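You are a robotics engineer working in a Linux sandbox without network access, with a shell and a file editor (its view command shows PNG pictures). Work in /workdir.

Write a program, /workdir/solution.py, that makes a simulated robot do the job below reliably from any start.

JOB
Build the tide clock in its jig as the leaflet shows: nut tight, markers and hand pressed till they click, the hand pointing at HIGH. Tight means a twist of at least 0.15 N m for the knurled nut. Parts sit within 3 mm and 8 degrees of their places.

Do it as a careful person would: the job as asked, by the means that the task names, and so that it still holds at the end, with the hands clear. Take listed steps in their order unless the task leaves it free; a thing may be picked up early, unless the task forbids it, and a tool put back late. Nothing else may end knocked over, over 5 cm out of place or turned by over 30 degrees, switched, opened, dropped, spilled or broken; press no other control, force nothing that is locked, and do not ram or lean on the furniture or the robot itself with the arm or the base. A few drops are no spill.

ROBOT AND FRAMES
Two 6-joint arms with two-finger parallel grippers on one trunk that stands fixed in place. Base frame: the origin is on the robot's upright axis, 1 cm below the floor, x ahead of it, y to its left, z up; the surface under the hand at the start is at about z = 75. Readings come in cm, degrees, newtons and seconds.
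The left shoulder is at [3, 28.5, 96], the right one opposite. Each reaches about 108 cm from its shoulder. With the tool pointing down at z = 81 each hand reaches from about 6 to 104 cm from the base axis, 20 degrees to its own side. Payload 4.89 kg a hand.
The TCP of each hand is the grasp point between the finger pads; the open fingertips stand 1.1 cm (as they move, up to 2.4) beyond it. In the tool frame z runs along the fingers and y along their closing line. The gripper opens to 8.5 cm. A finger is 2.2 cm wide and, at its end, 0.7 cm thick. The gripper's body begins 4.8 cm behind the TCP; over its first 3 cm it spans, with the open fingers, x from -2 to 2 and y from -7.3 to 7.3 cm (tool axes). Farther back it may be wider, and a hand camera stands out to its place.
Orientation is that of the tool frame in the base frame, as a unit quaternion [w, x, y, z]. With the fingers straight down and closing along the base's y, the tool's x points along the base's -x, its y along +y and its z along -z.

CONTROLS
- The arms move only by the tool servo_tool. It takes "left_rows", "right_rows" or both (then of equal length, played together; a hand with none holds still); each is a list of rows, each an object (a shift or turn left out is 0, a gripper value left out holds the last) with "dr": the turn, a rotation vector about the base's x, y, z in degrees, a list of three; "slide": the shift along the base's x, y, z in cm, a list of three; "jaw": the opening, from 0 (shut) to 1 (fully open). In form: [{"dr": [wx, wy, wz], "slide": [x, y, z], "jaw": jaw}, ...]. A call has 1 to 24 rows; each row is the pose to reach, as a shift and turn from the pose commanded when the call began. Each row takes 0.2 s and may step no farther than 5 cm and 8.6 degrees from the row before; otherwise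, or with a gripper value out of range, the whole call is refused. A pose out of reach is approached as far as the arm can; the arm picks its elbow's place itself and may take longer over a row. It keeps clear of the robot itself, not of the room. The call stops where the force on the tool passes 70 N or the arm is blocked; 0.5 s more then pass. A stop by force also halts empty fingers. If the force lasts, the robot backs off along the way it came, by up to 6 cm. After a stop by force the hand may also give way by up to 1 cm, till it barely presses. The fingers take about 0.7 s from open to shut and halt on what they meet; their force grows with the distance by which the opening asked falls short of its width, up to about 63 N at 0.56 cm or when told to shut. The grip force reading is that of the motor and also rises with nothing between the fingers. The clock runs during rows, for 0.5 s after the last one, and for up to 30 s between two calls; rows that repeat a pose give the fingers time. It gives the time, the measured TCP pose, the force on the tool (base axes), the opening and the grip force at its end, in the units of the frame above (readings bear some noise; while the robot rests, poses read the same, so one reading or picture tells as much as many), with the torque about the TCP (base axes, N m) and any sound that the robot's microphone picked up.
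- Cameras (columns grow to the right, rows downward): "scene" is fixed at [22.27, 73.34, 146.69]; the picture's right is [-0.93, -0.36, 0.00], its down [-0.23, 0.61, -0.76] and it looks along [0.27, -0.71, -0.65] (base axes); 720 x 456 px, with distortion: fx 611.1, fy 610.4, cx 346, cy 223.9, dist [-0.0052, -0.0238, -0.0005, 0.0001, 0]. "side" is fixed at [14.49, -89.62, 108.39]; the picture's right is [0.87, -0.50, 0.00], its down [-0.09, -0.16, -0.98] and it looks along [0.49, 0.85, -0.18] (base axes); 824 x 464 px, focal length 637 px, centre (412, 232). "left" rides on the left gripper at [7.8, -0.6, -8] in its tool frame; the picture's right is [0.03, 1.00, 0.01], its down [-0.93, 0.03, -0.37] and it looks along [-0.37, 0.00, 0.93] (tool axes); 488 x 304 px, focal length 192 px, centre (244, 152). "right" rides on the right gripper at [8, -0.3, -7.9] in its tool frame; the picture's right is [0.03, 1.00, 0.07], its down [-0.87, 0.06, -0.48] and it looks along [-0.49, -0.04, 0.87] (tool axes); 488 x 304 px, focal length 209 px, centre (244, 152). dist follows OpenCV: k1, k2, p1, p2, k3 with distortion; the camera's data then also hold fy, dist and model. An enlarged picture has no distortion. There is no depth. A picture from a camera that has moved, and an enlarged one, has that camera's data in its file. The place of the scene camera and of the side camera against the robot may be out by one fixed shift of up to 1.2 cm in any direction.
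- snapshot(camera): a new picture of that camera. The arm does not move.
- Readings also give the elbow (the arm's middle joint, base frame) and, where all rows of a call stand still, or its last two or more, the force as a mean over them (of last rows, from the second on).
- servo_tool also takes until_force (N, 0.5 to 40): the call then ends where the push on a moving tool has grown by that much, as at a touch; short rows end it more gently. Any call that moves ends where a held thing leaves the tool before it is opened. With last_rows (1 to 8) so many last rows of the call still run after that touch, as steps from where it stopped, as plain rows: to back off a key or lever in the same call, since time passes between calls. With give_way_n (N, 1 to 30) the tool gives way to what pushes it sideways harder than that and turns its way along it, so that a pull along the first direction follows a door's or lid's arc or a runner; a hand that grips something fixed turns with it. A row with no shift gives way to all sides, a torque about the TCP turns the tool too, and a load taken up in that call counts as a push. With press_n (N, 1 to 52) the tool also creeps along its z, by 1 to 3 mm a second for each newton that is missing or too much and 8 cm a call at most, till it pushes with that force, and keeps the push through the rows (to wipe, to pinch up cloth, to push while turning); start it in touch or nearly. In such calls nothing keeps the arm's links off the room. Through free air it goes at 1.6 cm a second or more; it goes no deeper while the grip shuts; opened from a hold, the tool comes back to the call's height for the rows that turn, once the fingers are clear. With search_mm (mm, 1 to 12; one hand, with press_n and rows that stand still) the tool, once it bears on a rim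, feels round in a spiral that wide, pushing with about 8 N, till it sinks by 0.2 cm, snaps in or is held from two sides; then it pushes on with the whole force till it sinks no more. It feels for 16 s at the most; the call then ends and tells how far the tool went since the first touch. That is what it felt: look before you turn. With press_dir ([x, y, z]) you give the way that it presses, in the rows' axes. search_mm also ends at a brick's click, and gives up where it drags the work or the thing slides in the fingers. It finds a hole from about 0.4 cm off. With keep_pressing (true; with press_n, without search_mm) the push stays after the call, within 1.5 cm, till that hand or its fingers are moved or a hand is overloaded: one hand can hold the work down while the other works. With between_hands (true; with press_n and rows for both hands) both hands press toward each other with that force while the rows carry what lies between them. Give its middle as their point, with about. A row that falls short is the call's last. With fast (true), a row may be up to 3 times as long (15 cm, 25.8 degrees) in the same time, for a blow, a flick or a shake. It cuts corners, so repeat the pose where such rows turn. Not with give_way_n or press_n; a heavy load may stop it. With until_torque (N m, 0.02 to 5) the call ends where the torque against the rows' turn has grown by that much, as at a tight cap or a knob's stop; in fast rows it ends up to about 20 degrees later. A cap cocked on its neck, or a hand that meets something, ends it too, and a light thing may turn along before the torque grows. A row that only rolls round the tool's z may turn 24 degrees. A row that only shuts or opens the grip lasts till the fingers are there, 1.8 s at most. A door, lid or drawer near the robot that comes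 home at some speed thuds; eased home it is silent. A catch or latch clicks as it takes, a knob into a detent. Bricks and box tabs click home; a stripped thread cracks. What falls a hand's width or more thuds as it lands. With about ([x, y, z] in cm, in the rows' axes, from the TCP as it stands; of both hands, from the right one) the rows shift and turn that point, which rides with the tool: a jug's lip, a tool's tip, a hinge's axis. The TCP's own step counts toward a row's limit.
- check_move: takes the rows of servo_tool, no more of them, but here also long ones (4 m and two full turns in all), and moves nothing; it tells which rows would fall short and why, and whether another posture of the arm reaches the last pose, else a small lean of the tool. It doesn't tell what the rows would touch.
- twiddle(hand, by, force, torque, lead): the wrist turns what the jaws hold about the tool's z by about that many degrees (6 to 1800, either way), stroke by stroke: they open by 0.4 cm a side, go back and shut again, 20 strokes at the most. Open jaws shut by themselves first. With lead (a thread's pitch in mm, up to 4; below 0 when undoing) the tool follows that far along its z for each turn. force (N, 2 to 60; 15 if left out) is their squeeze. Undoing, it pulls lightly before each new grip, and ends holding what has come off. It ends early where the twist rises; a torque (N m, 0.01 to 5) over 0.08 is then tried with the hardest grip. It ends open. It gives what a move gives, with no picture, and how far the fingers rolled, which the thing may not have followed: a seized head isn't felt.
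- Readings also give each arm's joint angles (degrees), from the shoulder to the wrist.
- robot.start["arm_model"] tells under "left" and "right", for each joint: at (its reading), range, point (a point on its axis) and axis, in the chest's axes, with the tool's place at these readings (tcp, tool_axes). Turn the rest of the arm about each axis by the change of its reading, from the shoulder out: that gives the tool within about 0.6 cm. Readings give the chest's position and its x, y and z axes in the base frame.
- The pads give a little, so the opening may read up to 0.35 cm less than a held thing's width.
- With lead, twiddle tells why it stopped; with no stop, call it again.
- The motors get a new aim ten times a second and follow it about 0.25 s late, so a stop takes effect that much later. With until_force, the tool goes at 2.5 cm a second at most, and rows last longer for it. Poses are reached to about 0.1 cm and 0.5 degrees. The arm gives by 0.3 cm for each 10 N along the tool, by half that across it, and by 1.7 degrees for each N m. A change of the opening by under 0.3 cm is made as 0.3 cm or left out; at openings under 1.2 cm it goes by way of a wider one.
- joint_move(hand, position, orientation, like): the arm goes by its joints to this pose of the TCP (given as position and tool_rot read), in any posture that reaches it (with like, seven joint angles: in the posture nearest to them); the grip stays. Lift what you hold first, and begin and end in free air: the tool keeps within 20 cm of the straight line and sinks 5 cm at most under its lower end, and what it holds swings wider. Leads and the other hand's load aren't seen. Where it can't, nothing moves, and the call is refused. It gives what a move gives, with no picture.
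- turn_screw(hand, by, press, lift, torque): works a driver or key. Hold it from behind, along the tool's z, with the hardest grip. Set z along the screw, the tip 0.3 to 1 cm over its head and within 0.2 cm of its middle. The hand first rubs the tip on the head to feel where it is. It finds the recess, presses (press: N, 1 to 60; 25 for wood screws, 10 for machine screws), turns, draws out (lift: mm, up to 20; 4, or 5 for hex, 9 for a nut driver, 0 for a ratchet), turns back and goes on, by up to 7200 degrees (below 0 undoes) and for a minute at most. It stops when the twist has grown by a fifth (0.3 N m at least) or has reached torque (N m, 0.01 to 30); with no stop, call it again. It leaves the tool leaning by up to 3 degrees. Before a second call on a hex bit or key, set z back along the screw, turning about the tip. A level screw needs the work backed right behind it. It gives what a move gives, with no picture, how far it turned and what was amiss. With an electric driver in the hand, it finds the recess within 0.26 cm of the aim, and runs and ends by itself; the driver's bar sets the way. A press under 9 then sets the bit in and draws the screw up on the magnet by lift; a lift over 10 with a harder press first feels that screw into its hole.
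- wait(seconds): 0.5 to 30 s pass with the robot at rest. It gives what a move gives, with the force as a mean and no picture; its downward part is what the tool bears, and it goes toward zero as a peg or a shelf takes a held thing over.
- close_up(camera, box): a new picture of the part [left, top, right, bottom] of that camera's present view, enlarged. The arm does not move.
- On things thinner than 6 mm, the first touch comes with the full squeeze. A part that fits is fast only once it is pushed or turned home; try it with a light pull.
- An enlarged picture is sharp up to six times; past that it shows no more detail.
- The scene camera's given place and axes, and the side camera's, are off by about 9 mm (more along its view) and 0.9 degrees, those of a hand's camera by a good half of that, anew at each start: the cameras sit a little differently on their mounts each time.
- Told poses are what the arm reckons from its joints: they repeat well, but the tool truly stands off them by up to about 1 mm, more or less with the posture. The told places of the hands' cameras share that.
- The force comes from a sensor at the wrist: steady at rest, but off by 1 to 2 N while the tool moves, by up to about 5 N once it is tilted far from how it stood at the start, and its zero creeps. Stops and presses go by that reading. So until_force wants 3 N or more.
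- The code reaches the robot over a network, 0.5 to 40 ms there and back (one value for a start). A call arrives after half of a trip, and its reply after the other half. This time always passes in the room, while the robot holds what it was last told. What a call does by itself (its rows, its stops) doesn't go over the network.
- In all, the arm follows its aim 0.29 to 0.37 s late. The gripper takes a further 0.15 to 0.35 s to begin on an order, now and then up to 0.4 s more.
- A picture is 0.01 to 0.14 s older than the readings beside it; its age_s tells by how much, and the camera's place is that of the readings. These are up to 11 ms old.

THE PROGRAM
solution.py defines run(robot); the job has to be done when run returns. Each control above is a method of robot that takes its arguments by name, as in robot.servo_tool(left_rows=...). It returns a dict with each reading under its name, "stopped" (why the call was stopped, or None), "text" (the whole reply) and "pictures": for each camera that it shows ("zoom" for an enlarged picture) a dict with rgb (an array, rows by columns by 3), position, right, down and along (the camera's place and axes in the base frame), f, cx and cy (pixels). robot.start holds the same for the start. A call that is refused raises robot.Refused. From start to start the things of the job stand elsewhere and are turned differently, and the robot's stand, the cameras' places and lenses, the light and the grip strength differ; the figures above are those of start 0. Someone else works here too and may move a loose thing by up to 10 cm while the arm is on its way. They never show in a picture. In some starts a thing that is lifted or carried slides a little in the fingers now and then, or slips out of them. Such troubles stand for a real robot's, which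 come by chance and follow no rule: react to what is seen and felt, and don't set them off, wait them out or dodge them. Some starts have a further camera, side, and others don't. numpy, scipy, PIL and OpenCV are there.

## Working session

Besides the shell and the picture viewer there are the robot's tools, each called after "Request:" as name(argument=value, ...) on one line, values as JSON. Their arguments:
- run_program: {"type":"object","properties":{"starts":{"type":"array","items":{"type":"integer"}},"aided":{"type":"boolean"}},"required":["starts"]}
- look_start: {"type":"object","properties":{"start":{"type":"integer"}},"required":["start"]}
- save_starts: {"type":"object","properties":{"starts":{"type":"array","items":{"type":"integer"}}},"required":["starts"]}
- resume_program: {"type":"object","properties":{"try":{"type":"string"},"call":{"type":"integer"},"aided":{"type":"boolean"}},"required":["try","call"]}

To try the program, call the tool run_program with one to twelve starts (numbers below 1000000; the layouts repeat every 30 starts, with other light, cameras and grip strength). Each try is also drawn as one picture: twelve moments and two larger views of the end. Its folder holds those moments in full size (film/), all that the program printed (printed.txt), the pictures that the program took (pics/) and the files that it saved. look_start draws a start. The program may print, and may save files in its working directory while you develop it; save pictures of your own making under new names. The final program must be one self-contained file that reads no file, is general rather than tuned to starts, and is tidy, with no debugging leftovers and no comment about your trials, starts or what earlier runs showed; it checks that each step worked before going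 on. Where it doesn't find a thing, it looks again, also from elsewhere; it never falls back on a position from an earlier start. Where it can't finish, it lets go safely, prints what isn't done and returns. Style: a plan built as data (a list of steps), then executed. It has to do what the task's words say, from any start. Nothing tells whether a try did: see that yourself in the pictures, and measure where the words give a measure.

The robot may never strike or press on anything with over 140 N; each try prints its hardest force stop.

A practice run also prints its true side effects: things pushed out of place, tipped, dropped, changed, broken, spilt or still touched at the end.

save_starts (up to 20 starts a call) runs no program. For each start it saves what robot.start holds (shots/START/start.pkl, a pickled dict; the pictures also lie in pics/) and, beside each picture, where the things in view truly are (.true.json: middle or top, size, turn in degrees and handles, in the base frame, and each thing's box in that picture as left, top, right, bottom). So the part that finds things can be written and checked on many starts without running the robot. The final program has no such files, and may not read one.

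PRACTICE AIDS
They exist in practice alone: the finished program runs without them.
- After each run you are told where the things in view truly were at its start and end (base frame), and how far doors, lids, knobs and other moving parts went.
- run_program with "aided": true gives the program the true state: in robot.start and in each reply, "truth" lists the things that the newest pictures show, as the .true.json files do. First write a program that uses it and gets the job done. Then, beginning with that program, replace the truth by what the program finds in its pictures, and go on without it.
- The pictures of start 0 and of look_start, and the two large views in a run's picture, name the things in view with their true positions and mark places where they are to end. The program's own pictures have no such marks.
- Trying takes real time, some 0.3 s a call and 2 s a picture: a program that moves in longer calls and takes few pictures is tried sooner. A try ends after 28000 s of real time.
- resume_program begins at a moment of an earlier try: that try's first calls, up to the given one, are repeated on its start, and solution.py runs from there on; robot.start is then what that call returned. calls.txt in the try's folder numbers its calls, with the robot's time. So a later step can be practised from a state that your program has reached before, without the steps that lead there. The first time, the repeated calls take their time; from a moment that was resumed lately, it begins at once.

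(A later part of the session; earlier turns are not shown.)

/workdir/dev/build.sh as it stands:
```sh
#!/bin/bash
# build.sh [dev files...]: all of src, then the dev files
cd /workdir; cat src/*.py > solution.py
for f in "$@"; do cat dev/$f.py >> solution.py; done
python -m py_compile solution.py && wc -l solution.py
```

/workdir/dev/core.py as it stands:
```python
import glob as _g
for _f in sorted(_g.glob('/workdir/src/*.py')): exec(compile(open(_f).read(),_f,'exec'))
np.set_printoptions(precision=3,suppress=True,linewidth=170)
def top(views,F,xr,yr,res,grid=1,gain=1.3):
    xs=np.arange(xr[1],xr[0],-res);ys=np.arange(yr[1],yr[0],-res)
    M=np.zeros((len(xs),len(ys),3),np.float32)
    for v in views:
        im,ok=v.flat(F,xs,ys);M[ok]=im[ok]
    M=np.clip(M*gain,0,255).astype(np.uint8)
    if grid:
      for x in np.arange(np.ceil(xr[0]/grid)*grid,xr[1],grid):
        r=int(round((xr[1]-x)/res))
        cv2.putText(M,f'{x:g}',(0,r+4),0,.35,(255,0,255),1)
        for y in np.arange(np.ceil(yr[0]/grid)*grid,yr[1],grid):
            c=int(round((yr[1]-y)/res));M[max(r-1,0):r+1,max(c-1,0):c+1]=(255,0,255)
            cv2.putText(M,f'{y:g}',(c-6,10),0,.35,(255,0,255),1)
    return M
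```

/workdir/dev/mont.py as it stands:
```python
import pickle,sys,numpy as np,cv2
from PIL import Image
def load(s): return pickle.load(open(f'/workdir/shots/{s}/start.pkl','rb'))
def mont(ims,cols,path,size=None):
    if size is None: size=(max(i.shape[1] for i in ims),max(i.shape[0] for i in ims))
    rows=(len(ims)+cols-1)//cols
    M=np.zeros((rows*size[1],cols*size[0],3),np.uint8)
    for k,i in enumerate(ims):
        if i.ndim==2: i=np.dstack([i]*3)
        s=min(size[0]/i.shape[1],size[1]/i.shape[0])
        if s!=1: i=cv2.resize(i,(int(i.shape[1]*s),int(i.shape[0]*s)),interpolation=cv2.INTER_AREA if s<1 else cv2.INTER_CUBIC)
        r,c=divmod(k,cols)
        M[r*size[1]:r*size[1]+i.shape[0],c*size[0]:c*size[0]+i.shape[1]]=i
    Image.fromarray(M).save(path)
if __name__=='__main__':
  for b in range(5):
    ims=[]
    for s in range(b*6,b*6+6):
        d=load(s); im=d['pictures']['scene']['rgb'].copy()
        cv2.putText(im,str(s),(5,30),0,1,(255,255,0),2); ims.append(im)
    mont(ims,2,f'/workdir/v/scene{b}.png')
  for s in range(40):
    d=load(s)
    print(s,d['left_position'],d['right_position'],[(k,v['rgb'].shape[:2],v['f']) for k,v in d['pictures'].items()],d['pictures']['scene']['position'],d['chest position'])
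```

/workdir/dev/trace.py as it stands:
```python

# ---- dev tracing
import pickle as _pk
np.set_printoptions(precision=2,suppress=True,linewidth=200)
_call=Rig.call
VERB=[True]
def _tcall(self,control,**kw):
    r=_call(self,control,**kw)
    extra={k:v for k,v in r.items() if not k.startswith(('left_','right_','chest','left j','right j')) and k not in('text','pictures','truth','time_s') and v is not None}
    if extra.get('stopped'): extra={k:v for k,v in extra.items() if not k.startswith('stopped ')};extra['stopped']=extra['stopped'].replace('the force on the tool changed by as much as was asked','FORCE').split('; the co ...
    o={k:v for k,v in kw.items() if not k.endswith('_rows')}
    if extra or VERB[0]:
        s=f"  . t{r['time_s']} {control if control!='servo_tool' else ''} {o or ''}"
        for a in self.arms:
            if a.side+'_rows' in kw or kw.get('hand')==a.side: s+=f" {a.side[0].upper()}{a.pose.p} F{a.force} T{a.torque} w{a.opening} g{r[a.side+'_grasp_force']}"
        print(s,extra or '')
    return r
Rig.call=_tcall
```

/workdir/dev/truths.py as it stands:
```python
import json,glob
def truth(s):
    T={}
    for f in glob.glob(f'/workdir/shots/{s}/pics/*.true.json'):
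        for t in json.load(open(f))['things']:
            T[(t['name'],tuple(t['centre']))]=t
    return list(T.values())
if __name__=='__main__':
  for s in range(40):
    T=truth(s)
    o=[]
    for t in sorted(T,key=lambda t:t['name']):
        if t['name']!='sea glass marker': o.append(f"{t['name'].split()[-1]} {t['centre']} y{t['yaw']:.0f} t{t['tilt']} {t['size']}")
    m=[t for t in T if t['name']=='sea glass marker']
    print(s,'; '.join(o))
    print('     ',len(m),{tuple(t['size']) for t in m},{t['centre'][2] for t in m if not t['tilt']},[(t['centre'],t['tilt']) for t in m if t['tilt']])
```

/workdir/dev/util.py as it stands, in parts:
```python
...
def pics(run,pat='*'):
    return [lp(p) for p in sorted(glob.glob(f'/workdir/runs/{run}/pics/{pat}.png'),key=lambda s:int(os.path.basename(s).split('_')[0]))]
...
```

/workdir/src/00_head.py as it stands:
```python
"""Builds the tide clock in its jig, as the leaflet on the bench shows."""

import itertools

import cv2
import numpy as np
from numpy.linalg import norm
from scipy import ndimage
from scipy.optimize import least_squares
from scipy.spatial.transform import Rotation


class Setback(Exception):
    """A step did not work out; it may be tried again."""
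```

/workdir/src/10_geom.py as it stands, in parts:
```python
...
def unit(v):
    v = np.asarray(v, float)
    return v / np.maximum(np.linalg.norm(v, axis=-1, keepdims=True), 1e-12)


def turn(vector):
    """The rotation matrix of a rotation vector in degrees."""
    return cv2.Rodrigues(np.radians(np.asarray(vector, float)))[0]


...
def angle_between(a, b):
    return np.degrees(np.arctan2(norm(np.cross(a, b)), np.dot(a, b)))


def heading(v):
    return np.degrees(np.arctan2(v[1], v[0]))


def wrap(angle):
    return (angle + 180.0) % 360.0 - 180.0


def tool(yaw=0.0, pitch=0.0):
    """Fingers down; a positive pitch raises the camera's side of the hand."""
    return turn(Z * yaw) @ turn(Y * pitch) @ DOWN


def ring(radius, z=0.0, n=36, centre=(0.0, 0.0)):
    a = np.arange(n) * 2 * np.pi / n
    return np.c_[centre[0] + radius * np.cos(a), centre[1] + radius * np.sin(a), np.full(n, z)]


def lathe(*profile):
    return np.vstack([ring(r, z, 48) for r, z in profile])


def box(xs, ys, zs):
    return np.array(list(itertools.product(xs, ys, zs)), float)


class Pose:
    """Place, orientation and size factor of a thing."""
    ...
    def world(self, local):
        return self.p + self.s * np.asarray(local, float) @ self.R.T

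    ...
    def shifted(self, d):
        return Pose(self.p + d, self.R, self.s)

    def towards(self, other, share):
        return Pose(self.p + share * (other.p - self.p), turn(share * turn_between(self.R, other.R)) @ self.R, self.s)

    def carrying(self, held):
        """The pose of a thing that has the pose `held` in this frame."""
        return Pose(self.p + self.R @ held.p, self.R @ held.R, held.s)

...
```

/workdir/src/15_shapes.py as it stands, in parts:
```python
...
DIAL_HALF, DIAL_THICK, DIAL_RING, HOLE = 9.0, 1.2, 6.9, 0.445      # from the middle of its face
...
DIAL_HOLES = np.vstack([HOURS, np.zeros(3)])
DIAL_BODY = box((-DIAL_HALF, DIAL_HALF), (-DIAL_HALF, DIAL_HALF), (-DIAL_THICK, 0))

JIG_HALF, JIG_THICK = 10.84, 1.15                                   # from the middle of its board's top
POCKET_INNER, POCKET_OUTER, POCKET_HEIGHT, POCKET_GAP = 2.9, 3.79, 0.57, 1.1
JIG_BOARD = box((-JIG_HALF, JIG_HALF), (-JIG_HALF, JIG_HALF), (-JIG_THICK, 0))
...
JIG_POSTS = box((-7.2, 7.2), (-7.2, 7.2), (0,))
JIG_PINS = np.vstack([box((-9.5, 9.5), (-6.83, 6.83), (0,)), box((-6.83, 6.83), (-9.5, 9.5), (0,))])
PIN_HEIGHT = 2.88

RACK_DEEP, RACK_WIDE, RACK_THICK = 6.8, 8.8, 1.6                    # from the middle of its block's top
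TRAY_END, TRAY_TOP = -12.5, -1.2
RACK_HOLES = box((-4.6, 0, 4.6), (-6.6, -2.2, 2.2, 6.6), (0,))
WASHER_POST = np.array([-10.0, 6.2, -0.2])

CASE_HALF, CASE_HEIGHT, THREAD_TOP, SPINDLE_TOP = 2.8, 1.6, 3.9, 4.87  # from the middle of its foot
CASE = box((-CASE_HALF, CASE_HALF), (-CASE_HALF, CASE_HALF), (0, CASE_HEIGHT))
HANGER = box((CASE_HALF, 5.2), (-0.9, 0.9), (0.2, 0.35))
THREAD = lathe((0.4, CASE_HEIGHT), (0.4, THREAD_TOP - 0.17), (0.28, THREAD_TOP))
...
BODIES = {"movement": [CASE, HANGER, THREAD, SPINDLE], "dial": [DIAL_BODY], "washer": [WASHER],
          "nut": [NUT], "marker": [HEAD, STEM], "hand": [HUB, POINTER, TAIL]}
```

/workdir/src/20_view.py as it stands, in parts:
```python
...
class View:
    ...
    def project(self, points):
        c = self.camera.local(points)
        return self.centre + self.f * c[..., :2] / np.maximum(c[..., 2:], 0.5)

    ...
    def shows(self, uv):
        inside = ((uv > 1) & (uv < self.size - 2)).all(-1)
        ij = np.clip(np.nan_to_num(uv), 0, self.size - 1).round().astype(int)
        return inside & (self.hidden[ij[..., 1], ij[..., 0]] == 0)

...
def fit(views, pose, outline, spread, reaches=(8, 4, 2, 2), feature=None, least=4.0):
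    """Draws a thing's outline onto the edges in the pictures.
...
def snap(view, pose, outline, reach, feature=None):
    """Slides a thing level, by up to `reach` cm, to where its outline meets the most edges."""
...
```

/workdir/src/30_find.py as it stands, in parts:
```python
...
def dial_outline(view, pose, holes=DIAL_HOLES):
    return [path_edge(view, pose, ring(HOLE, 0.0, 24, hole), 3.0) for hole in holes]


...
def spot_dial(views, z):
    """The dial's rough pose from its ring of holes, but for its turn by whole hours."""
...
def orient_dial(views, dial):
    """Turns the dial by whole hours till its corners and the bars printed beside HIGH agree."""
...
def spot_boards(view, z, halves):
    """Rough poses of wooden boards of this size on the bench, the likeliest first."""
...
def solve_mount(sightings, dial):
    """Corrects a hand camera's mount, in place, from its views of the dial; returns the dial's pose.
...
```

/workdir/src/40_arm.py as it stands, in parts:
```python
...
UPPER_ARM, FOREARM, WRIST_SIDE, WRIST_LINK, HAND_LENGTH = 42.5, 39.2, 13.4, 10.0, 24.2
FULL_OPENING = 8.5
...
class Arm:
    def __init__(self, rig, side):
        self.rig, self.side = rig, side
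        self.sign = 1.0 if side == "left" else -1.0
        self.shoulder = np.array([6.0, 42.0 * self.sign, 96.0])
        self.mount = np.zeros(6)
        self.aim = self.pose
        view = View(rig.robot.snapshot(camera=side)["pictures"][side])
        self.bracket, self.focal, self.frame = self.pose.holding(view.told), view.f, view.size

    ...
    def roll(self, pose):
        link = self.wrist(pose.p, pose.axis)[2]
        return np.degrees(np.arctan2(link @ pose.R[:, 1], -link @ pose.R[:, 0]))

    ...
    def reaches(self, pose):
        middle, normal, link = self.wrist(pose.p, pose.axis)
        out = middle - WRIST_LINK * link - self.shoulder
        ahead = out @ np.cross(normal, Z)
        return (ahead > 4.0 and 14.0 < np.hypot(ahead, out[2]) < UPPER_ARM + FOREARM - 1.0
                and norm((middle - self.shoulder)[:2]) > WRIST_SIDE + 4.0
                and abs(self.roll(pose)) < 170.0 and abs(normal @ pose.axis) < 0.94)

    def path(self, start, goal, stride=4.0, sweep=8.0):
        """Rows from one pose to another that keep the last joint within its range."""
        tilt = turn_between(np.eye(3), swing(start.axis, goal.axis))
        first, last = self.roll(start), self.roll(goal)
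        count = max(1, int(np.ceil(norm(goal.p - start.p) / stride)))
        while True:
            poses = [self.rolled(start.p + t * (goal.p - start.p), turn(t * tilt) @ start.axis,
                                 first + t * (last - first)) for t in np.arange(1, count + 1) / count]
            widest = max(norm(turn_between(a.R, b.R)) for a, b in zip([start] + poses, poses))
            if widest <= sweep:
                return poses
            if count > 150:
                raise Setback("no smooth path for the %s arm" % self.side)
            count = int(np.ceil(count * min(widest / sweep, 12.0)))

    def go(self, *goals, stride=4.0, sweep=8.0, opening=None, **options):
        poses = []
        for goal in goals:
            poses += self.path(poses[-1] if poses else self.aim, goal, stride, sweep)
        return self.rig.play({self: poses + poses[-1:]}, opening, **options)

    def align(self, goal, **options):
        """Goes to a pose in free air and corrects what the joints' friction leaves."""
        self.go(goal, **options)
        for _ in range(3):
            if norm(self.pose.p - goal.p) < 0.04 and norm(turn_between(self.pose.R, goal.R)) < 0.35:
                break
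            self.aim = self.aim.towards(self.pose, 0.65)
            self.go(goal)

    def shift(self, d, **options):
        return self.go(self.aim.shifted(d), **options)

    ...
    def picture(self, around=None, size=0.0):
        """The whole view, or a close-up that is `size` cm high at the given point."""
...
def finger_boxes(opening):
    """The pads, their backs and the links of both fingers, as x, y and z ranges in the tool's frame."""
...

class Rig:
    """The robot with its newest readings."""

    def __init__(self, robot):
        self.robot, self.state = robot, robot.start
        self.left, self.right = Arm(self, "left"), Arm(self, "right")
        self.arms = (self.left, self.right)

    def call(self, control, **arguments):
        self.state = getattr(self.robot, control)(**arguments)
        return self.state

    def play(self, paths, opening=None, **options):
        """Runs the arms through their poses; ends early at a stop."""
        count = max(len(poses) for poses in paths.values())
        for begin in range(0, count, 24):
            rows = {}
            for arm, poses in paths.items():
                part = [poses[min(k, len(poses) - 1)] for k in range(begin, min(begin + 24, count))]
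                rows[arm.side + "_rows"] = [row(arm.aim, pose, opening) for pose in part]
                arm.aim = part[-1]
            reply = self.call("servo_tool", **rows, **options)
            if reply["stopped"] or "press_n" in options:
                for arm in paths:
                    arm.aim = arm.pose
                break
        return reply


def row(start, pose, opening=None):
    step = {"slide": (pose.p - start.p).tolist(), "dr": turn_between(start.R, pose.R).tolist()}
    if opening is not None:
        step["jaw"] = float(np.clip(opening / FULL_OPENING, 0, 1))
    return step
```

View /workdir/v/m.png

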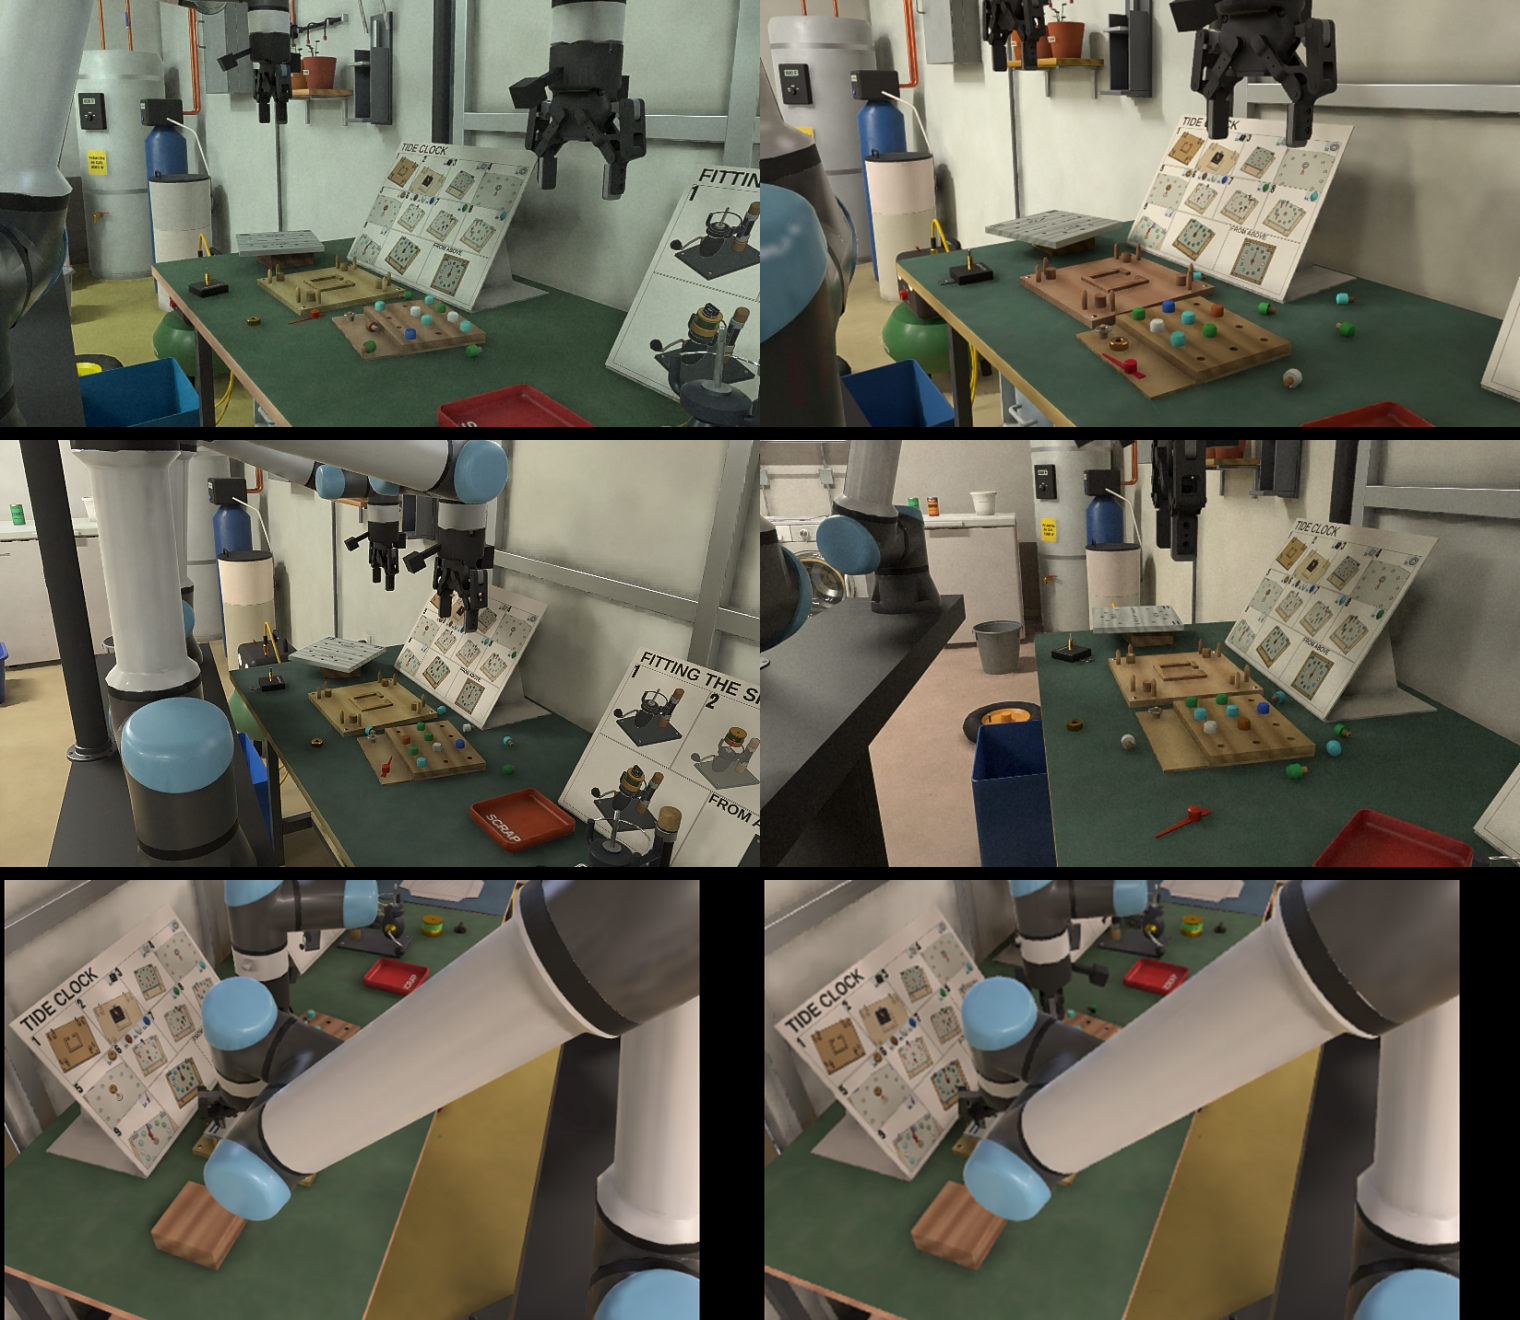

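```bash
cd /workdir && python - <<'E'
import sys;sys.path.insert(0,'dev')
from util import *
d=load(0);m=d['arm_model']['left'];print(m)
E
cat dev/g5.py | head -60
```

```text
{'at': [12.52, 3.66, 0.0, 96.74, 100.39, 89.97, 12.56], 'range': [[-170.0, 170.0], [-95.0, 112.0], [0.0, 0.0], [2.0, 164.0], [-66.0, 273.0], [-170.0, 170.0], [-175.0, 175.0]], 'point': [[6.0, 42.0, 0.0], [3.01, 28.53, 0.0], [3.01, 28.53, 0.0], [8.49, 40.73, 42.41], [46.13, 32.37, 35.34], [43.38, 19.97, 35.34], [53.14, 17.8, 25.34]], 'axis': [[0.0, 0.0, -1.0], [0.2169, 0.9762, 0.0], [0.0, 0.0, 0.0], [0.2169, 0.9762, 0.0], [-0.2169, -0.9762, 0.0], [0.9762, -0.2169, 0.0], [0.0001, 0.0005, 1.0]], 'slides': [False, False, False, False, False, False, False], 'tcp': [53.14, 17.79, 11.14], 'tool_axes': [[-1.0, -0.0006, 0.0001], [-0.0006, 1.0, -0.0005], [-0.0001, -0.0005, -1.0]]}
from util import *
from core import *
from truths import truth
grey=lambda v:-v.smooth.mean(-1)
ims=[]
for s in (0,1,2):
    t=[x for x in truth(s) if x['name']=='tide dial'][0]
    V=[View(p) for p in pics(f'005_start{s}','*zoom')]
    D=Pose([*t['centre'][:2],t['foot_top_z'][1]],turn(Z*(t['yaw']+90)),1)
    from g2 import top
    ims.append(top(V[1:5],D,(-12,12),(-12,12),.05,2,1));print(t['size'])
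V=[View(p) for p in pics('006_start0','*zoom')]
ims.append(V[0].rgb.astype(np.uint8))
ims+=[p['rgb'] for p in pics('006_start0','*left')[-2:-1]+pics('006_start0','*right')[-1:]]
mont(ims,3,'/workdir/v/m.png',(480,480))
```

```bash
cd /workdir && python - <<'E'
s=open('src/40_arm.py').read()
a=s.index("    def align(self"); b=s.index("    def shift(")
s=s[:a]+'''    def ease(self, goal):
        """Creeps down to a pose in free air, and again if the joints' friction leaves it off."""
        for attempt in range(3):
            self.go(*[goal.shifted(Z)] * (attempt > 0), goal, stride=0.25)
            miss = norm(self.pose.p - goal.p)
            self.aim = self.aim.towards(self.pose, 0.75)
            if miss < 0.05:
                break

'''+s[b:]
s=s.replace('''    def path(self, start''','''    def spheres(self, pose, opening):
        """Middles and radii of balls that fill the hand, its camera and the wrist."""
        balls = hand_balls(round(opening, 1))
        middle, normal, link = self.wrist(pose.p, pose.axis)
        knuckle = middle - WRIST_LINK * link
        forearm = knuckle + self.sign * WRIST_SIDE * normal
        camera = pose.carrying(self.bracket).world(box((-1.2, 1.2), (-0.3, 0.3), (-1.5, -3.5)))
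        wrist = [middle + pose.axis, middle - 2 * pose.axis, knuckle, knuckle - 2 * link, forearm]
        return (np.vstack([pose.world(balls[:, :3]), camera, wrist]),
                np.r_[balls[:, 3], np.full(len(camera), 2.3), np.full(len(wrist), 6.0)])

    def path(self, start''')
s=s.replace('''class Rig:''','''@functools.lru_cache(maxsize=None)
def hand_balls(opening):
    """Rows of x, y, z and radius that fill the gripper, in the tool's frame."""
    balls = [[0.0, 0.0, z, 4.4] for z in np.arange(-9.0, -22.0, -3.0)]
    for ranges in finger_boxes(opening):
        radius = np.ptp(ranges, axis=1).min() / 2
        steps = [np.linspace(min(r) + radius, max(r) - radius, int(np.ptp(r) / radius - 0.5)) for r in ranges]
        balls += [[*point, radius] for point in itertools.product(*steps)]
    return np.array(balls)


class Rig:''')
s=s.replace('''        self.aim = self.pose
        view =''','''        self.aim = self.pose
        self.held = None
        view =''')
s=s.replace('''            if reply["stopped"] or "press_n" in options:
''','''            if reply["stopped"] or "press_n" in options or "out of reach" in reply["text"]:
''')
open('src/40_arm.py','w').write(s)
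s=open('src/00_head.py').read().replace('import itertools','import functools\nimport itertools');open('src/00_head.py','w').write(s)
E
cat > src/45_bench.py <<'E'
# ---------------------------------------------------------------- the bench and moving about on it


class Part:
    """A part of the kit; while it is held, `grip` is its pose in the tool's frame."""

    def __init__(self, kind, pose, colour=None):
        self.kind, self.pose, self.colour = kind, pose, colour
        self.grip, self.fitted = None, False

    @property
    def name(self):
        return " ".join(filter(None, (self.colour, self.kind)))

    @property
    def middle(self):
        return self.pose.world(MIDDLES[self.kind])


class Obstacles:
    """Convex bodies as prisms in their own frames; turned bodies count as cylinders."""

    def __init__(self, bodies):
        self.p = np.array([pose.world((body.min(0) + body.max(0)) / 2) for pose, body in bodies])
        self.R = np.array([pose.R for pose, _ in bodies])
        self.halves = np.array([pose.s * np.ptp(body, axis=0) / 2 for pose, body in bodies])[:, None]
        self.rounding = self.halves[..., 0] * np.array([[len(body) > 16] for _, body in bodies])

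    def distance(self, points):
        q = np.abs((points - self.p[:, None]) @ self.R) - self.halves
        x, y, z = q[..., 0] + self.rounding, q[..., 1] + self.rounding, q[..., 2]
        side = np.hypot(np.maximum(x, 0), np.maximum(y, 0)) + np.minimum(np.maximum(x, y), 0) - self.rounding
        return (np.hypot(np.maximum(side, 0), np.maximum(z, 0)) + np.minimum(np.maximum(side, z), 0)).min(0)

    def room(self, arm, pose, opening):
        """How far the arm stays off; its bulkier pieces are given a wider berth."""
        points, radii = arm.spheres(pose, opening)
        return (self.distance(points) - radii - 0.25 * np.maximum(radii - 0.35, 0)).min()

    def top(self, point):
        """The height of the highest surface below a point."""
        heights = point[2] - np.arange(0, 12, 0.01)
        inside = self.distance(np.c_[np.tile(point[:2], (len(heights), 1)), heights]) <= 0
        return heights[inside.argmax()]


class Bench:
    """The robot and all that it has found out about its workplace."""

    def __init__(self, robot):
        self.rig = Rig(robot)
        self.left, self.right = self.rig.arms
        self.table, self.scale = TOLD_TABLE, 1.0
        self.dial = self.pedestal = self.jig = self.rack = self.leaflet = None
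        self.parts = []

    def furniture(self):
        bodies = [(Pose(Z * self.table), box((20, 200), (-200, 200), (-50, 0))), (Pose(np.zeros(3)), TRUNK)]
        if self.pedestal:
            bodies += [(self.pedestal, PEDESTAL), (self.dial, DIAL_BODY)]
        if self.jig:
            bodies += [(self.jig, body) for body in JIG_BODIES]
            bodies += [(Pose(self.jig.p, self.jig.R), body) for body in KEEP_OUT]
        if self.rack:
            bodies += [(self.rack, body) for body in RACK_BODIES]
        if self.leaflet:
            bodies.append((self.leaflet, EASEL))
        return bodies

    def obstacles(self, without=None):
        return Obstacles(self.furniture() + [(part.pose, body) for part in self.parts for body in BODIES[part.kind]
                                             if part is not without and part.grip is None])

    def route(self, arm, goal, opening):
        """The poses on the lowest way to a goal that is clear and within reach."""
        obstacles, start = self.obstacles(), arm.aim
        load = arm.held.grip.world(np.vstack(BODIES[arm.held.kind])) if arm.held else np.zeros((1, 3))

        def room(pose):
            return min(obstacles.room(arm, pose, opening), obstacles.distance(pose.world(load)).min())

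        wanted = min(1.5, 0.8 * min(room(start), room(goal)) - 0.05)
        inward = unit((arm.shoulder + [35, -15 * arm.sign, 0] - (start.p + goal.p) / 2) * [1, 1, 0])
        for pull, rise in ((0, None), (0, 0), (0, 3), (0, 7), (8, 7), (0, 14), (16, 12), (8, 22), (24, 18)):
            corners = [start, goal]
            if rise is not None:
                top = max(start.p[2], goal.p[2]) + rise
                corners[1:1] = [Pose(np.r_[pose.p[:2], top] + pull * inward, pose.R) for pose in corners]
            way = [pose for a, b in zip(corners, corners[1:]) for pose in arm.path(a, b, 1.5)]
            if all(arm.reaches(pose) and room(pose) > wanted for pose in way):
                yield corners[1:]

    def travel(self, arm, goal, opening=None):
        for corners in self.route(arm, goal, max(arm.opening, opening or 0.0)):
            if arm.can_follow(*corners):
                if arm.go(*corners, opening=opening)["stopped"] or norm(arm.pose.p - goal.p) > 0.6:
                    arm.aim = arm.pose
                    raise Setback("the %s arm was stopped on its way" % arm.side)
                arm.aim = arm.aim.towards(arm.pose, 0.5)
                return
        raise NoWay("no clear way for the %s arm" % arm.side)

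    def park(self, arm):
        rest = Pose([36.0, 50.0 * arm.sign, 113.0], tool())
        if norm(arm.pose.p - rest.p) > 2.0:
            self.travel(arm, rest)

    def face(self, arm, point, distance, side=Z, yaw=None):
        """Brings the camera to this distance from a point, as nearly from the given side as may be."""
        obstacles, stations = self.obstacles(), []
        sight = turn(-17 * Y) @ Z
        for spin, pitch in itertools.product(range(-180, 180, 20), range(-43, 48, 10)):
            R = tool(spin, pitch)
            pose = Pose(point - R @ (arm.camera.p + distance * sight), R)
            if arm.reaches(pose):
                effort = abs(arm.roll(pose) - arm.roll(arm.aim)) / 20 if yaw is None else abs(wrap(spin - yaw)) / 2
                stations.append((angle_between(-R @ sight, side) + abs(pitch) / 5 + effort, pose))
        clear = (pose for _, pose in sorted(stations, key=lambda s: s[0])
                 if obstacles.room(arm, pose, FULL_OPENING) > 1.0)
        for pose in itertools.islice(clear, 12):
            try:
                return self.travel(arm, pose, None if arm.held else FULL_OPENING)
            except NoWay:
                continue
        raise NoWay("the %s camera cannot be brought to look there" % arm.side)

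    def look(self, arm, point, distance, size, side=Z, yaw=None):
        self.face(arm, point, distance, side, yaw)
        return arm.picture(point, size)


E
python - <<'E'
s=open('/workdir/src/00_head.py').read()
s+='''class NoWay(Setback):
    """An arm cannot get where it is wanted; it has not moved."""


'''
open('/workdir/src/00_head.py','w').write(s)
s=open('/workdir/src/40_arm.py').read()
s=s.replace('''    def go(self, *goals, stride=4.0, sweep=8.0, opening=None, **options):
        poses = []
        for goal in goals:
            poses += self.path(poses[-1] if poses else self.aim, goal, stride, sweep)
        return''','''    def through(self, goals, stride=4.0, sweep=8.0):
        return [pose for a, b in zip((self.aim,) + goals, goals) for pose in self.path(a, b, stride, sweep)]

    def can_follow(self, *goals):
        poses = self.through(goals)
        rows = [row(self.aim, pose) for pose in poses[::-1][::1 + len(poses) // 24][::-1]]
        return "every row is in reach" in self.rig.robot.check_move(**{self.side + "_rows": rows})["text"]

    def go(self, *goals, stride=4.0, sweep=8.0, opening=None, **options):
        poses = self.through(goals, stride, sweep)
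        return''')
open('/workdir/src/40_arm.py','w').write(s)
s=open('/workdir/src/15_shapes.py').read()
s=s.replace('''PIN_HEIGHT = 2.88
''','''JIG_BODIES = ([JIG_BOARD, box((-POCKET_OUTER, POCKET_OUTER), (-POCKET_OUTER, POCKET_OUTER), (0, POCKET_HEIGHT))]
              + [lathe((0.85, 0), (0.85, 1.6)) + post for post in JIG_POSTS]
              + [lathe((0.42, 0), (0.42, 2.9)) + pin for pin in JIG_PINS])
''').replace('''WASHER_POST = np.array([-10.0, 6.2, -0.2])
''','''WASHER_POST = np.array([-10.0, 6.2, -0.2])
RACK_BODIES = [box((-RACK_DEEP, RACK_DEEP), (-RACK_WIDE, RACK_WIDE), (-RACK_THICK, 0)),
               box((TRAY_END, 0), (-RACK_WIDE, RACK_WIDE), (-RACK_THICK, TRAY_TOP)),
               lathe((0.6, -1), (0.6, 0)) + WASHER_POST, lathe((0.3, 0), (0.3, 0.5)) + WASHER_POST]
''').replace('''DIAL_BODY = box((-DIAL_HALF, DIAL_HALF), (-DIAL_HALF, DIAL_HALF), (-DIAL_THICK, 0))
''','''DIAL_BODY = box((-DIAL_HALF, DIAL_HALF), (-DIAL_HALF, DIAL_HALF), (-DIAL_THICK, 0))
PEDESTAL = lathe((7.5, -6), (7.5, -DIAL_THICK))
''')
s=s.rstrip('\n')+'''
MIDDLES = {"movement": Z * 0.8, "washer": Z * 0.1, "nut": Z * 0.45, "marker": Z * 0.6, "hand": Z * 0.6}

TOLD_TABLE = 75.0
TRUNK = box((-20, 15), (-56, 56), (80, 96))
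KEEP_OUT = [box((36, 90), (-150, 150), (-5, 120)),                  # from the jig: the wall,
            box((-40, 40), (-150, -44), (-5, 2)),                   # the scrap tray
            box((-40, 40), (-150, -56), (-5, 18)),                  # and the neighbour's work
            box((9, 40), (-150, -46), (-5, 26))]
EASEL = box((-1, 30), (-21, 21), (-12, 0))


'''
open('/workdir/src/15_shapes.py','w').write(s)
s=open('/workdir/src/30_find.py').read()
s=s.replace("ring(HOLE, 0.0, 24, hole), 3.0) for hole in holes]","ring(HOLE, -0.08, 24, hole), 3.0) for hole in holes]")
open('/workdir/src/30_find.py','w').write(s)
E
cat > src/50_survey.py <<'E'
# ---------------------------------------------------------------- taking stock

OUTLOOKS = ((48, 18, 125), (66, 24, 125), (36, 30, 125), (55, -5, 125))
CALIBRATION = ((32, 0, 0), (22, 70, 25), (22, -70, 25), (15, 0, 12))  # distance, hand's yaw, slant of the view


def overview(bench, arm, place):
    """The whole view from high up, and its enlarged quarters."""
    bench.travel(arm, Pose(place, tool()), FULL_OPENING)
    camera = arm.pose.carrying(arm.camera).p
    below = np.r_[camera[:2], bench.table]
    return arm.picture(), [arm.picture(below + [ahead, aside, 0], 42) for ahead in (0, 36) for aside in (22, -22)]


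def find_dial(bench):
    for place in OUTLOOKS:
        whole, quarters = overview(bench, bench.left, place)
        dial = spot_dial(quarters, bench.table + 4.7)
        if dial:
            dial, sureness = orient_dial(quarters, dial)
            if sureness > 0.1:
                return dial, whole, quarters
    raise Setback("the dial was not found")


def sight_dial(view, dial):
    """The holes that a picture shows, with their pixels."""
    rough, _ = snap(view, dial, dial_outline, 1.6, darkness)
    pose, share = fit([view], rough, dial_outline, (1, 1, 3, 2, 2, 3, 0), (5, 3, 2, 2), darkness)
    uv = view.project(pose.world(DIAL_HOLES))
    shown = view.shows(uv)
    return [(view, DIAL_HOLES[shown], uv[shown])] if share > 0.5 and shown.sum() > 6 else []


def calibrate(bench, arm, sightings):
    """Finds how the camera sits on the hand, and the dial's pose and size, from views far and near."""
    for distance, yaw, slant in CALIBRATION:
        yaw += heading(bench.dial.p - arm.shoulder) / 2
        view = bench.look(arm, bench.dial.p, distance, 20, turn(Z * yaw) @ turn(-slant * Y) @ Z, yaw)
        sightings = sightings + sight_dial(view, bench.dial)
        if sightings:
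            bench.dial, unrest = solve_mount(sightings, bench.dial)
            note("calibrated", arm.side, len(sightings), arm.mount, bench.dial, unrest)
    if len(sightings) < 4 or unrest > 0.15:
        raise Setback("the %s camera's views of the dial do not agree" % arm.side)
    bench.scale = bench.dial.s


E
cat >> dev/trace.py <<'E'
Pose.__repr__=lambda s:f"<{s.p} yaw{s.yaw:.1f} tilt{s.tilt:.1f} s{s.s:.4f}>"
def note(*a): print(*[f'{x:.3f}' if isinstance(x,(float,np.floating)) else x for x in a])
E
cat > dev/e9.py <<'E'
def run(robot):
    VERB[0]=False
    b=Bench(robot);L,R=b.left,b.right
    R.shift(Z*10);L.shift(Z*10);b.park(R)
    b.dial,whole,quarters=find_dial(b);note(b.dial)
    J=spot_boards(whole,76,[JIG_HALF*b.dial.s]*2)[0];b.jig=J=Pose(J.p,turn(Z*((J.yaw+45)%90-45)),b.dial.s);note(J)
    b.pedestal=b.dial;b.leaflet=Pose(J.world([13,-2,0]),J.R@turn(Y*-60))
    calibrate(b,L,sight_dial(L.picture(b.dial.p,22),b.dial))
    for side in ([-.5,.35,1],[-.5,-.35,1]): b.look(L,J.p,32,28,J.R@side)
    for side in ([-.8,.3,.8],[-.8,-.3,.8]): b.look(L,J.world([24,-2,11]),45,36,J.R@side)
    b.park(L);D=b.dial
    calibrate(b,R,sight_dial(b.look(R,D.p,48,22),D))
    c=J.world([0,-24,0])
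    for side in ([-.3,.35,1],[-.3,-.35,1]): b.look(R,c,32,28,J.R@side)
    _pk.dump(dict(L=L.mount,R=R.mount,D=vars(D),D2=vars(b.dial),J=vars(J)),open('state.pkl','wb'))
E
dev/build.sh trace e9
```

```text
960 solution.py
```

Request:
run_program(starts=[0,2,27])

```text
start 0: the program ran to its end; ended at 62 s after 68 calls; force stops 0; side effects: none; picture: runs/012_start0/film.png
truly, at the start (base frame, cm): clock movement middle [39.4, 19.2, 77.3], turned 13.0 degrees; tide dial middle [58.3, 31.4, 79.7], turned -14.0 degrees; dial washer middle [55.5, -9.3, 76.4], turned -176.0 degrees; sea glass marker middle [58.5, -22.4, 76.7], turned -84.0 degrees; sea glass marker middle [51.9, -21.8, 76.2], turned 117.0 degrees; sea glass marker middle [64.5, -29.4, 75.8], turned -3.0 degrees; sea glass marker middle [64.3, -14.8, 76.7], turned -51.0 degrees; sea glass marker middle [68.7, -15.6, 76.7], turned -166.0 degrees; sea glass marker middle [69.1, -4.2, 75.8], turned 69.0 degrees; sea glass marker middle [56.2, -15.4, 76.2], turned 2.0 degrees; sea glass marker middle [67.2, -24.0, 76.7], turned -150.0 degrees; sea glass marker middle [69.4, -11.4, 76.7], turned 20.0 degrees; sea glass marker middle [68.0, -19.8, 76.7], turned -25.0 degrees; sea glass marker middle [60.7, -9.9, 76.7], turned -138.0 degrees; sea glass marker middle [63.6, -19.0, 76.7], turned 121.0 degrees; knurled nut middle [41.9, -2.0, 75.4], turned 170.0 degrees
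truly, at the end (base frame, cm): clock movement middle [39.4, 19.2, 77.3], turned 13.0 degrees; tide dial middle [58.3, 31.4, 79.7], turned -14.0 degrees; dial washer middle [55.5, -9.3, 76.4], turned -176.0 degrees; sea glass marker middle [58.5, -22.4, 76.7], turned -84.0 degrees; sea glass marker middle [51.9, -21.8, 76.2], turned 117.0 degrees; sea glass marker middle [64.5, -29.4, 75.8], turned -3.0 degrees; sea glass marker middle [64.3, -14.8, 76.7], turned -51.0 degrees; sea glass marker middle [68.7, -15.6, 76.7], turned -166.0 degrees; sea glass marker middle [69.1, -4.2, 75.8], turned 69.0 degrees; sea glass marker middle [56.2, -15.4, 76.2], turned 2.0 degrees; sea glass marker middle [67.2, -24.0, 76.7], turned -150.0 degrees; sea glass marker middle [69.4, -11.4, 76.7], turned 20.0 degrees; sea glass marker middle [68.0, -19.8, 76.7], turned -25.0 degrees; sea glass marker middle [60.7, -9.9, 76.7], turned -138.0 degrees; sea glass marker middle [63.6, -19.0, 76.7], turned 121.0 degrees; knurled nut middle [41.9, -2.0, 75.4], turned 170.0 degrees
<[58.12 31.87 79.7 ] yaw76.9 tilt0.0 s1.0046>
<[60.3  8.1 76. ] yaw3.0 tilt0.0 s1.0046>
calibrated left 2 [ 0.02  0.02  1.21  0.07 -0.41  0.14] <[58.57 31.33 80.46] yaw76.6 tilt0.0 s0.9692> 0.004
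calibrated left 3 [ 0.01 -0.22  1.26  0.14 -0.31  0.11] <[58.29 31.38 80.38] yaw76.6 tilt0.0 s0.9688> 0.018
calibrated left 4 [ 0.08 -0.21  1.35  0.23 -0.36  0.14] <[58.26 31.41 80.29] yaw76.6 tilt0.0 s0.9688> 0.021
calibrated left 5 [ 0.09 -0.2   1.34  0.25 -0.38  0.17] <[58.26 31.41 80.29] yaw76.6 tilt0.1 s0.9690> 0.018
calibrated right 2 [-0.09  0.35  0.95 -0.09  0.07 -0.16] <[58.47 31.6  79.53] yaw76.4 tilt0.1 s0.9701> 0.001
calibrated right 3 [-0.13  0.77  0.17 -0.04 -0.08 -0.15] <[58.26 31.46 80.44] yaw76.3 tilt0.1 s0.9687> 0.019
calibrated right 4 [-0.1   0.85  0.16  0.06 -0.14 -0.06] <[58.25 31.47 80.49] yaw76.2 tilt0.1 s0.9679> 0.025
calibrated right 5 [-0.11  0.85  0.16  0.07 -0.11 -0.12] <[58.25 31.48 80.5 ] yaw76.3 tilt0.1 s0.9678> 0.026

start 2: the program ran to its end; ended at 64 s after 61 calls; force stops 0; side effects: none; picture: runs/012_start2/film.png
truly, at the start (base frame, cm): clock movement middle [28.0, 33.6, 76.1], turned 88.0 degrees; tide dial middle [48.5, 38.8, 78.5], turned -50.0 degrees; dial washer middle [43.1, -3.9, 75.1], turned 165.0 degrees; sea glass marker middle [57.9, -13.9, 75.4], turned -25.0 degrees; sea glass marker middle [44.0, -0.2, 74.4], turned 23.0 degrees; sea glass marker middle [69.0, -14.4, 74.4], turned -94.0 degrees; sea glass marker middle [53.0, -13.6, 75.4], turned -102.0 degrees; sea glass marker middle [47.8, -17.8, 75.4], turned -155.0 degrees; sea glass marker middle [63.0, 4.3, 74.4], turned 38.0 degrees; sea glass marker middle [48.5, -8.5, 75.4], turned -18.0 degrees; sea glass marker middle [48.1, -13.2, 75.4], turned -90.0 degrees; sea glass marker middle [53.7, -4.2, 75.4], turned 128.0 degrees; sea glass marker middle [64.2, -5.9, 74.4], turned -6.0 degrees; sea glass marker middle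 [53.3, -8.9, 75.4], turned 49.0 degrees; sea glass marker middle [63.1, -23.7, 74.4], turned 12.0 degrees; knurled nut middle [32.2, -0.6, 74.0], turned 74.0 degrees
truly, at the end (base frame, cm): clock movement middle [28.0, 33.6, 76.1], turned 88.0 degrees; tide dial middle [48.5, 38.8, 78.5], turned -50.0 degrees; dial washer middle [43.1, -3.9, 75.1], turned 165.0 degrees; sea glass marker middle [57.9, -13.9, 75.4], turned -25.0 degrees; sea glass marker middle [44.0, -0.2, 74.4], turned 23.0 degrees; sea glass marker middle [69.0, -14.4, 74.4], turned -94.0 degrees; sea glass marker middle [53.0, -13.6, 75.4], turned -102.0 degrees; sea glass marker middle [47.8, -17.8, 75.4], turned -155.0 degrees; sea glass marker middle [63.0, 4.3, 74.4], turned 38.0 degrees; sea glass marker middle [48.5, -8.5, 75.4], turned -18.0 degrees; sea glass marker middle [48.1, -13.2, 75.4], turned -90.0 degrees; sea glass marker middle [53.7, -4.2, 75.4], turned 128.0 degrees; sea glass marker middle [64.2, -5.9, 74.4], turned -6.0 degrees; sea glass marker middle [53.3, -8.9, 75.4], turned 49.0 degrees; sea glass marker middle [63.1, -23.7, 74.4], turned 12.0 degrees; knurled nut middle [32.2, -0.6, 74.0], turned 74.0 degrees
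<[49.02 38.39 79.7 ] yaw39.7 tilt0.0 s1.0492>
<[49.2 12.9 76. ] yaw6.0 tilt0.0 s1.0492>
calibrated left 2 [-0.01  0.01 -0.35  0.34 -0.16 -0.09] <[48.67 38.48 79.28] yaw39.8 tilt0.0 s1.0617> 0.001
calibrated left 3 [ 0.2  -0.14 -0.54  0.29 -0.17 -0.01] <[48.52 38.69 79.46] yaw39.7 tilt0.0 s1.0607> 0.008
calibrated left 4 [ 0.31 -0.23 -0.26  0.31 -0.1  -0.23] <[48.45 38.8  79.13] yaw39.9 tilt0.0 s1.0610> 0.020
calibrated left 5 [ 0.32 -0.25 -0.26  0.29 -0.11 -0.22] <[48.46 38.8  79.11] yaw39.9 tilt0.1 s1.0614> 0.030
calibrated right 2 [-0.47 -0.65 -1.39  0.1  -0.3  -0.04] <[48.4  38.7  79.59] yaw40.2 tilt0.1 s1.0622> 0.003
calibrated right 3 [-0.4  -0.66 -1.09  0.26 -0.35 -0.01] <[48.45 38.79 79.32] yaw40.2 tilt0.0 s1.0615> 0.009
calibrated right 4 [-0.42 -0.74 -1.07  0.2  -0.31 -0.04] <[48.46 38.78 79.26] yaw40.2 tilt0.0 s1.0623> 0.017
calibrated right 5 [-0.42 -0.73 -1.06  0.2  -0.33 -0.01] <[48.46 38.78 79.27] yaw40.2 tilt0.0 s1.0617> 0.021

start 27: the program ran to its end; ended at 63 s after 67 calls; force stops 0; side effects: none; picture: runs/012_start27/film.png
truly, at the start (base frame, cm): clock movement middle [69.9, 29.2, 76.2], turned -24.0 degrees; tide dial middle [84.7, 36.0, 78.7], turned -170.0 degrees; dial washer middle [75.9, -13.3, 75.3], turned 160.0 degrees; sea glass marker middle [79.3, -27.1, 75.5], turned 51.0 degrees; sea glass marker middle [66.6, -6.5, 74.6], turned -140.0 degrees; sea glass marker middle [88.6, -28.5, 75.5], turned -16.0 degrees; sea glass marker middle [85.3, -18.9, 75.5], turned 132.0 degrees; sea glass marker middle [89.2, -24.1, 75.5], turned -115.0 degrees; sea glass marker middle [88.3, -5.6, 74.6], turned 13.0 degrees; sea glass marker middle [83.9, -27.8, 75.5], turned 101.0 degrees; sea glass marker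 middle [89.9, -19.6, 75.5], turned 139.0 degrees; sea glass marker middle [77.9, -5.4, 74.6], turned -155.0 degrees; sea glass marker middle [84.6, -23.4, 75.5], turned 24.0 degrees; sea glass marker middle [74.8, -19.0, 75.0], turned 57.0 degrees; sea glass marker middle [80.6, -18.2, 75.5], turned -141.0 degrees; knurled nut middle [61.4, -2.6, 74.2], turned 129.0 degrees
truly, at the end (base frame, cm): clock movement middle [69.9, 29.2, 76.2], turned -24.0 degrees; tide dial middle [84.7, 36.0, 78.7], turned -170.0 degrees; dial washer middle [75.9, -13.3, 75.3], turned 160.0 degrees; sea glass marker middle [79.3, -27.1, 75.5], turned 51.0 degrees; sea glass marker middle [66.6, -6.5, 74.6], turned -140.0 degrees; sea glass marker middle [88.6, -28.5, 75.5], turned -16.0 degrees; sea glass marker middle [85.3, -18.9, 75.5], turned 132.0 degrees; sea glass marker middle [89.2, -24.1, 75.5], turned -115.0 degrees; sea glass marker middle [88.3, -5.6, 74.6], turned 13.0 degrees; sea glass marker middle [83.9, -27.8, 75.5], turned 101.0 degrees; sea glass marker middle [89.9, -19.6, 75.5], turned 139.0 degrees; sea glass marker middle [77.9, -5.4, 74.6], turned -155.0 degrees; sea glass marker middle [84.6, -23.4, 75.5], turned 24.0 degrees; sea glass marker middle [74.8, -19.0, 75.0], turned 57.0 degrees; sea glass marker middle [80.6, -18.2, 75.5], turned -141.0 degrees; knurled nut middle [61.4, -2.6, 74.2], turned 129.0 degrees
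<[84.38 36.38 79.7 ] yaw-19.6 tilt0.0 s1.0166>
<[79.2  7.2 76. ] yaw-3.0 tilt0.0 s1.0166>
calibrated left 2 [-0.    0.02  0.22  0.09  0.07  0.26] <[84.51 36.36 79.58] yaw-20.0 tilt0.0 s1.0176> 0.002
calibrated left 3 [-0.32  0.17  0.35  0.1   0.05  0.23] <[84.71 36.04 79.5 ] yaw-20.0 tilt0.1 s1.0176> 0.007
calibrated left 4 [-0.31  0.14  0.52  0.1   0.06  0.16] <[84.74 36.09 79.31] yaw-19.9 tilt0.1 s1.0175> 0.030
calibrated left 5 [-0.29  0.15  0.49  0.12  0.04  0.16] <[84.74 36.08 79.3 ] yaw-19.9 tilt0.2 s1.0183> 0.041
calibrated right 2 [ 0.11  0.11  0.16 -0.14 -0.3  -0.1 ] <[84.5  36.02 79.41] yaw-19.9 tilt0.2 s1.0175> 0.001
calibrated right 3 [ 0.1   0.18  0.18 -0.03 -0.27 -0.11] <[84.52 36.03 79.38] yaw-19.8 tilt0.2 s1.0186> 0.012
calibrated right 4 [ 0.07  0.22  0.14  0.02 -0.24 -0.12] <[84.54 36.03 79.4 ] yaw-19.8 tilt0.2 s1.0195> 0.022
calibrated right 5 [ 0.06  0.21  0.17  0.01 -0.22 -0.14] <[84.54 36.03 79.39] yaw-19.8 tilt0.2 s1.0190> 0.020
```

```bash
cd /workdir && python - <<'E'
import sys;sys.path.insert(0,'dev')
from util import *
ims=[]
for s in (0,2,27):
    P=pics(f'012_start{s}','*zoom');print(len(P))
    ims+=[P[k]['rgb'][::-1,::-1].copy() for k in (9,11,12,18)]
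mont(ims,4,'v/m.png',size=(440,274))
E
```

```text
24
20
20
```

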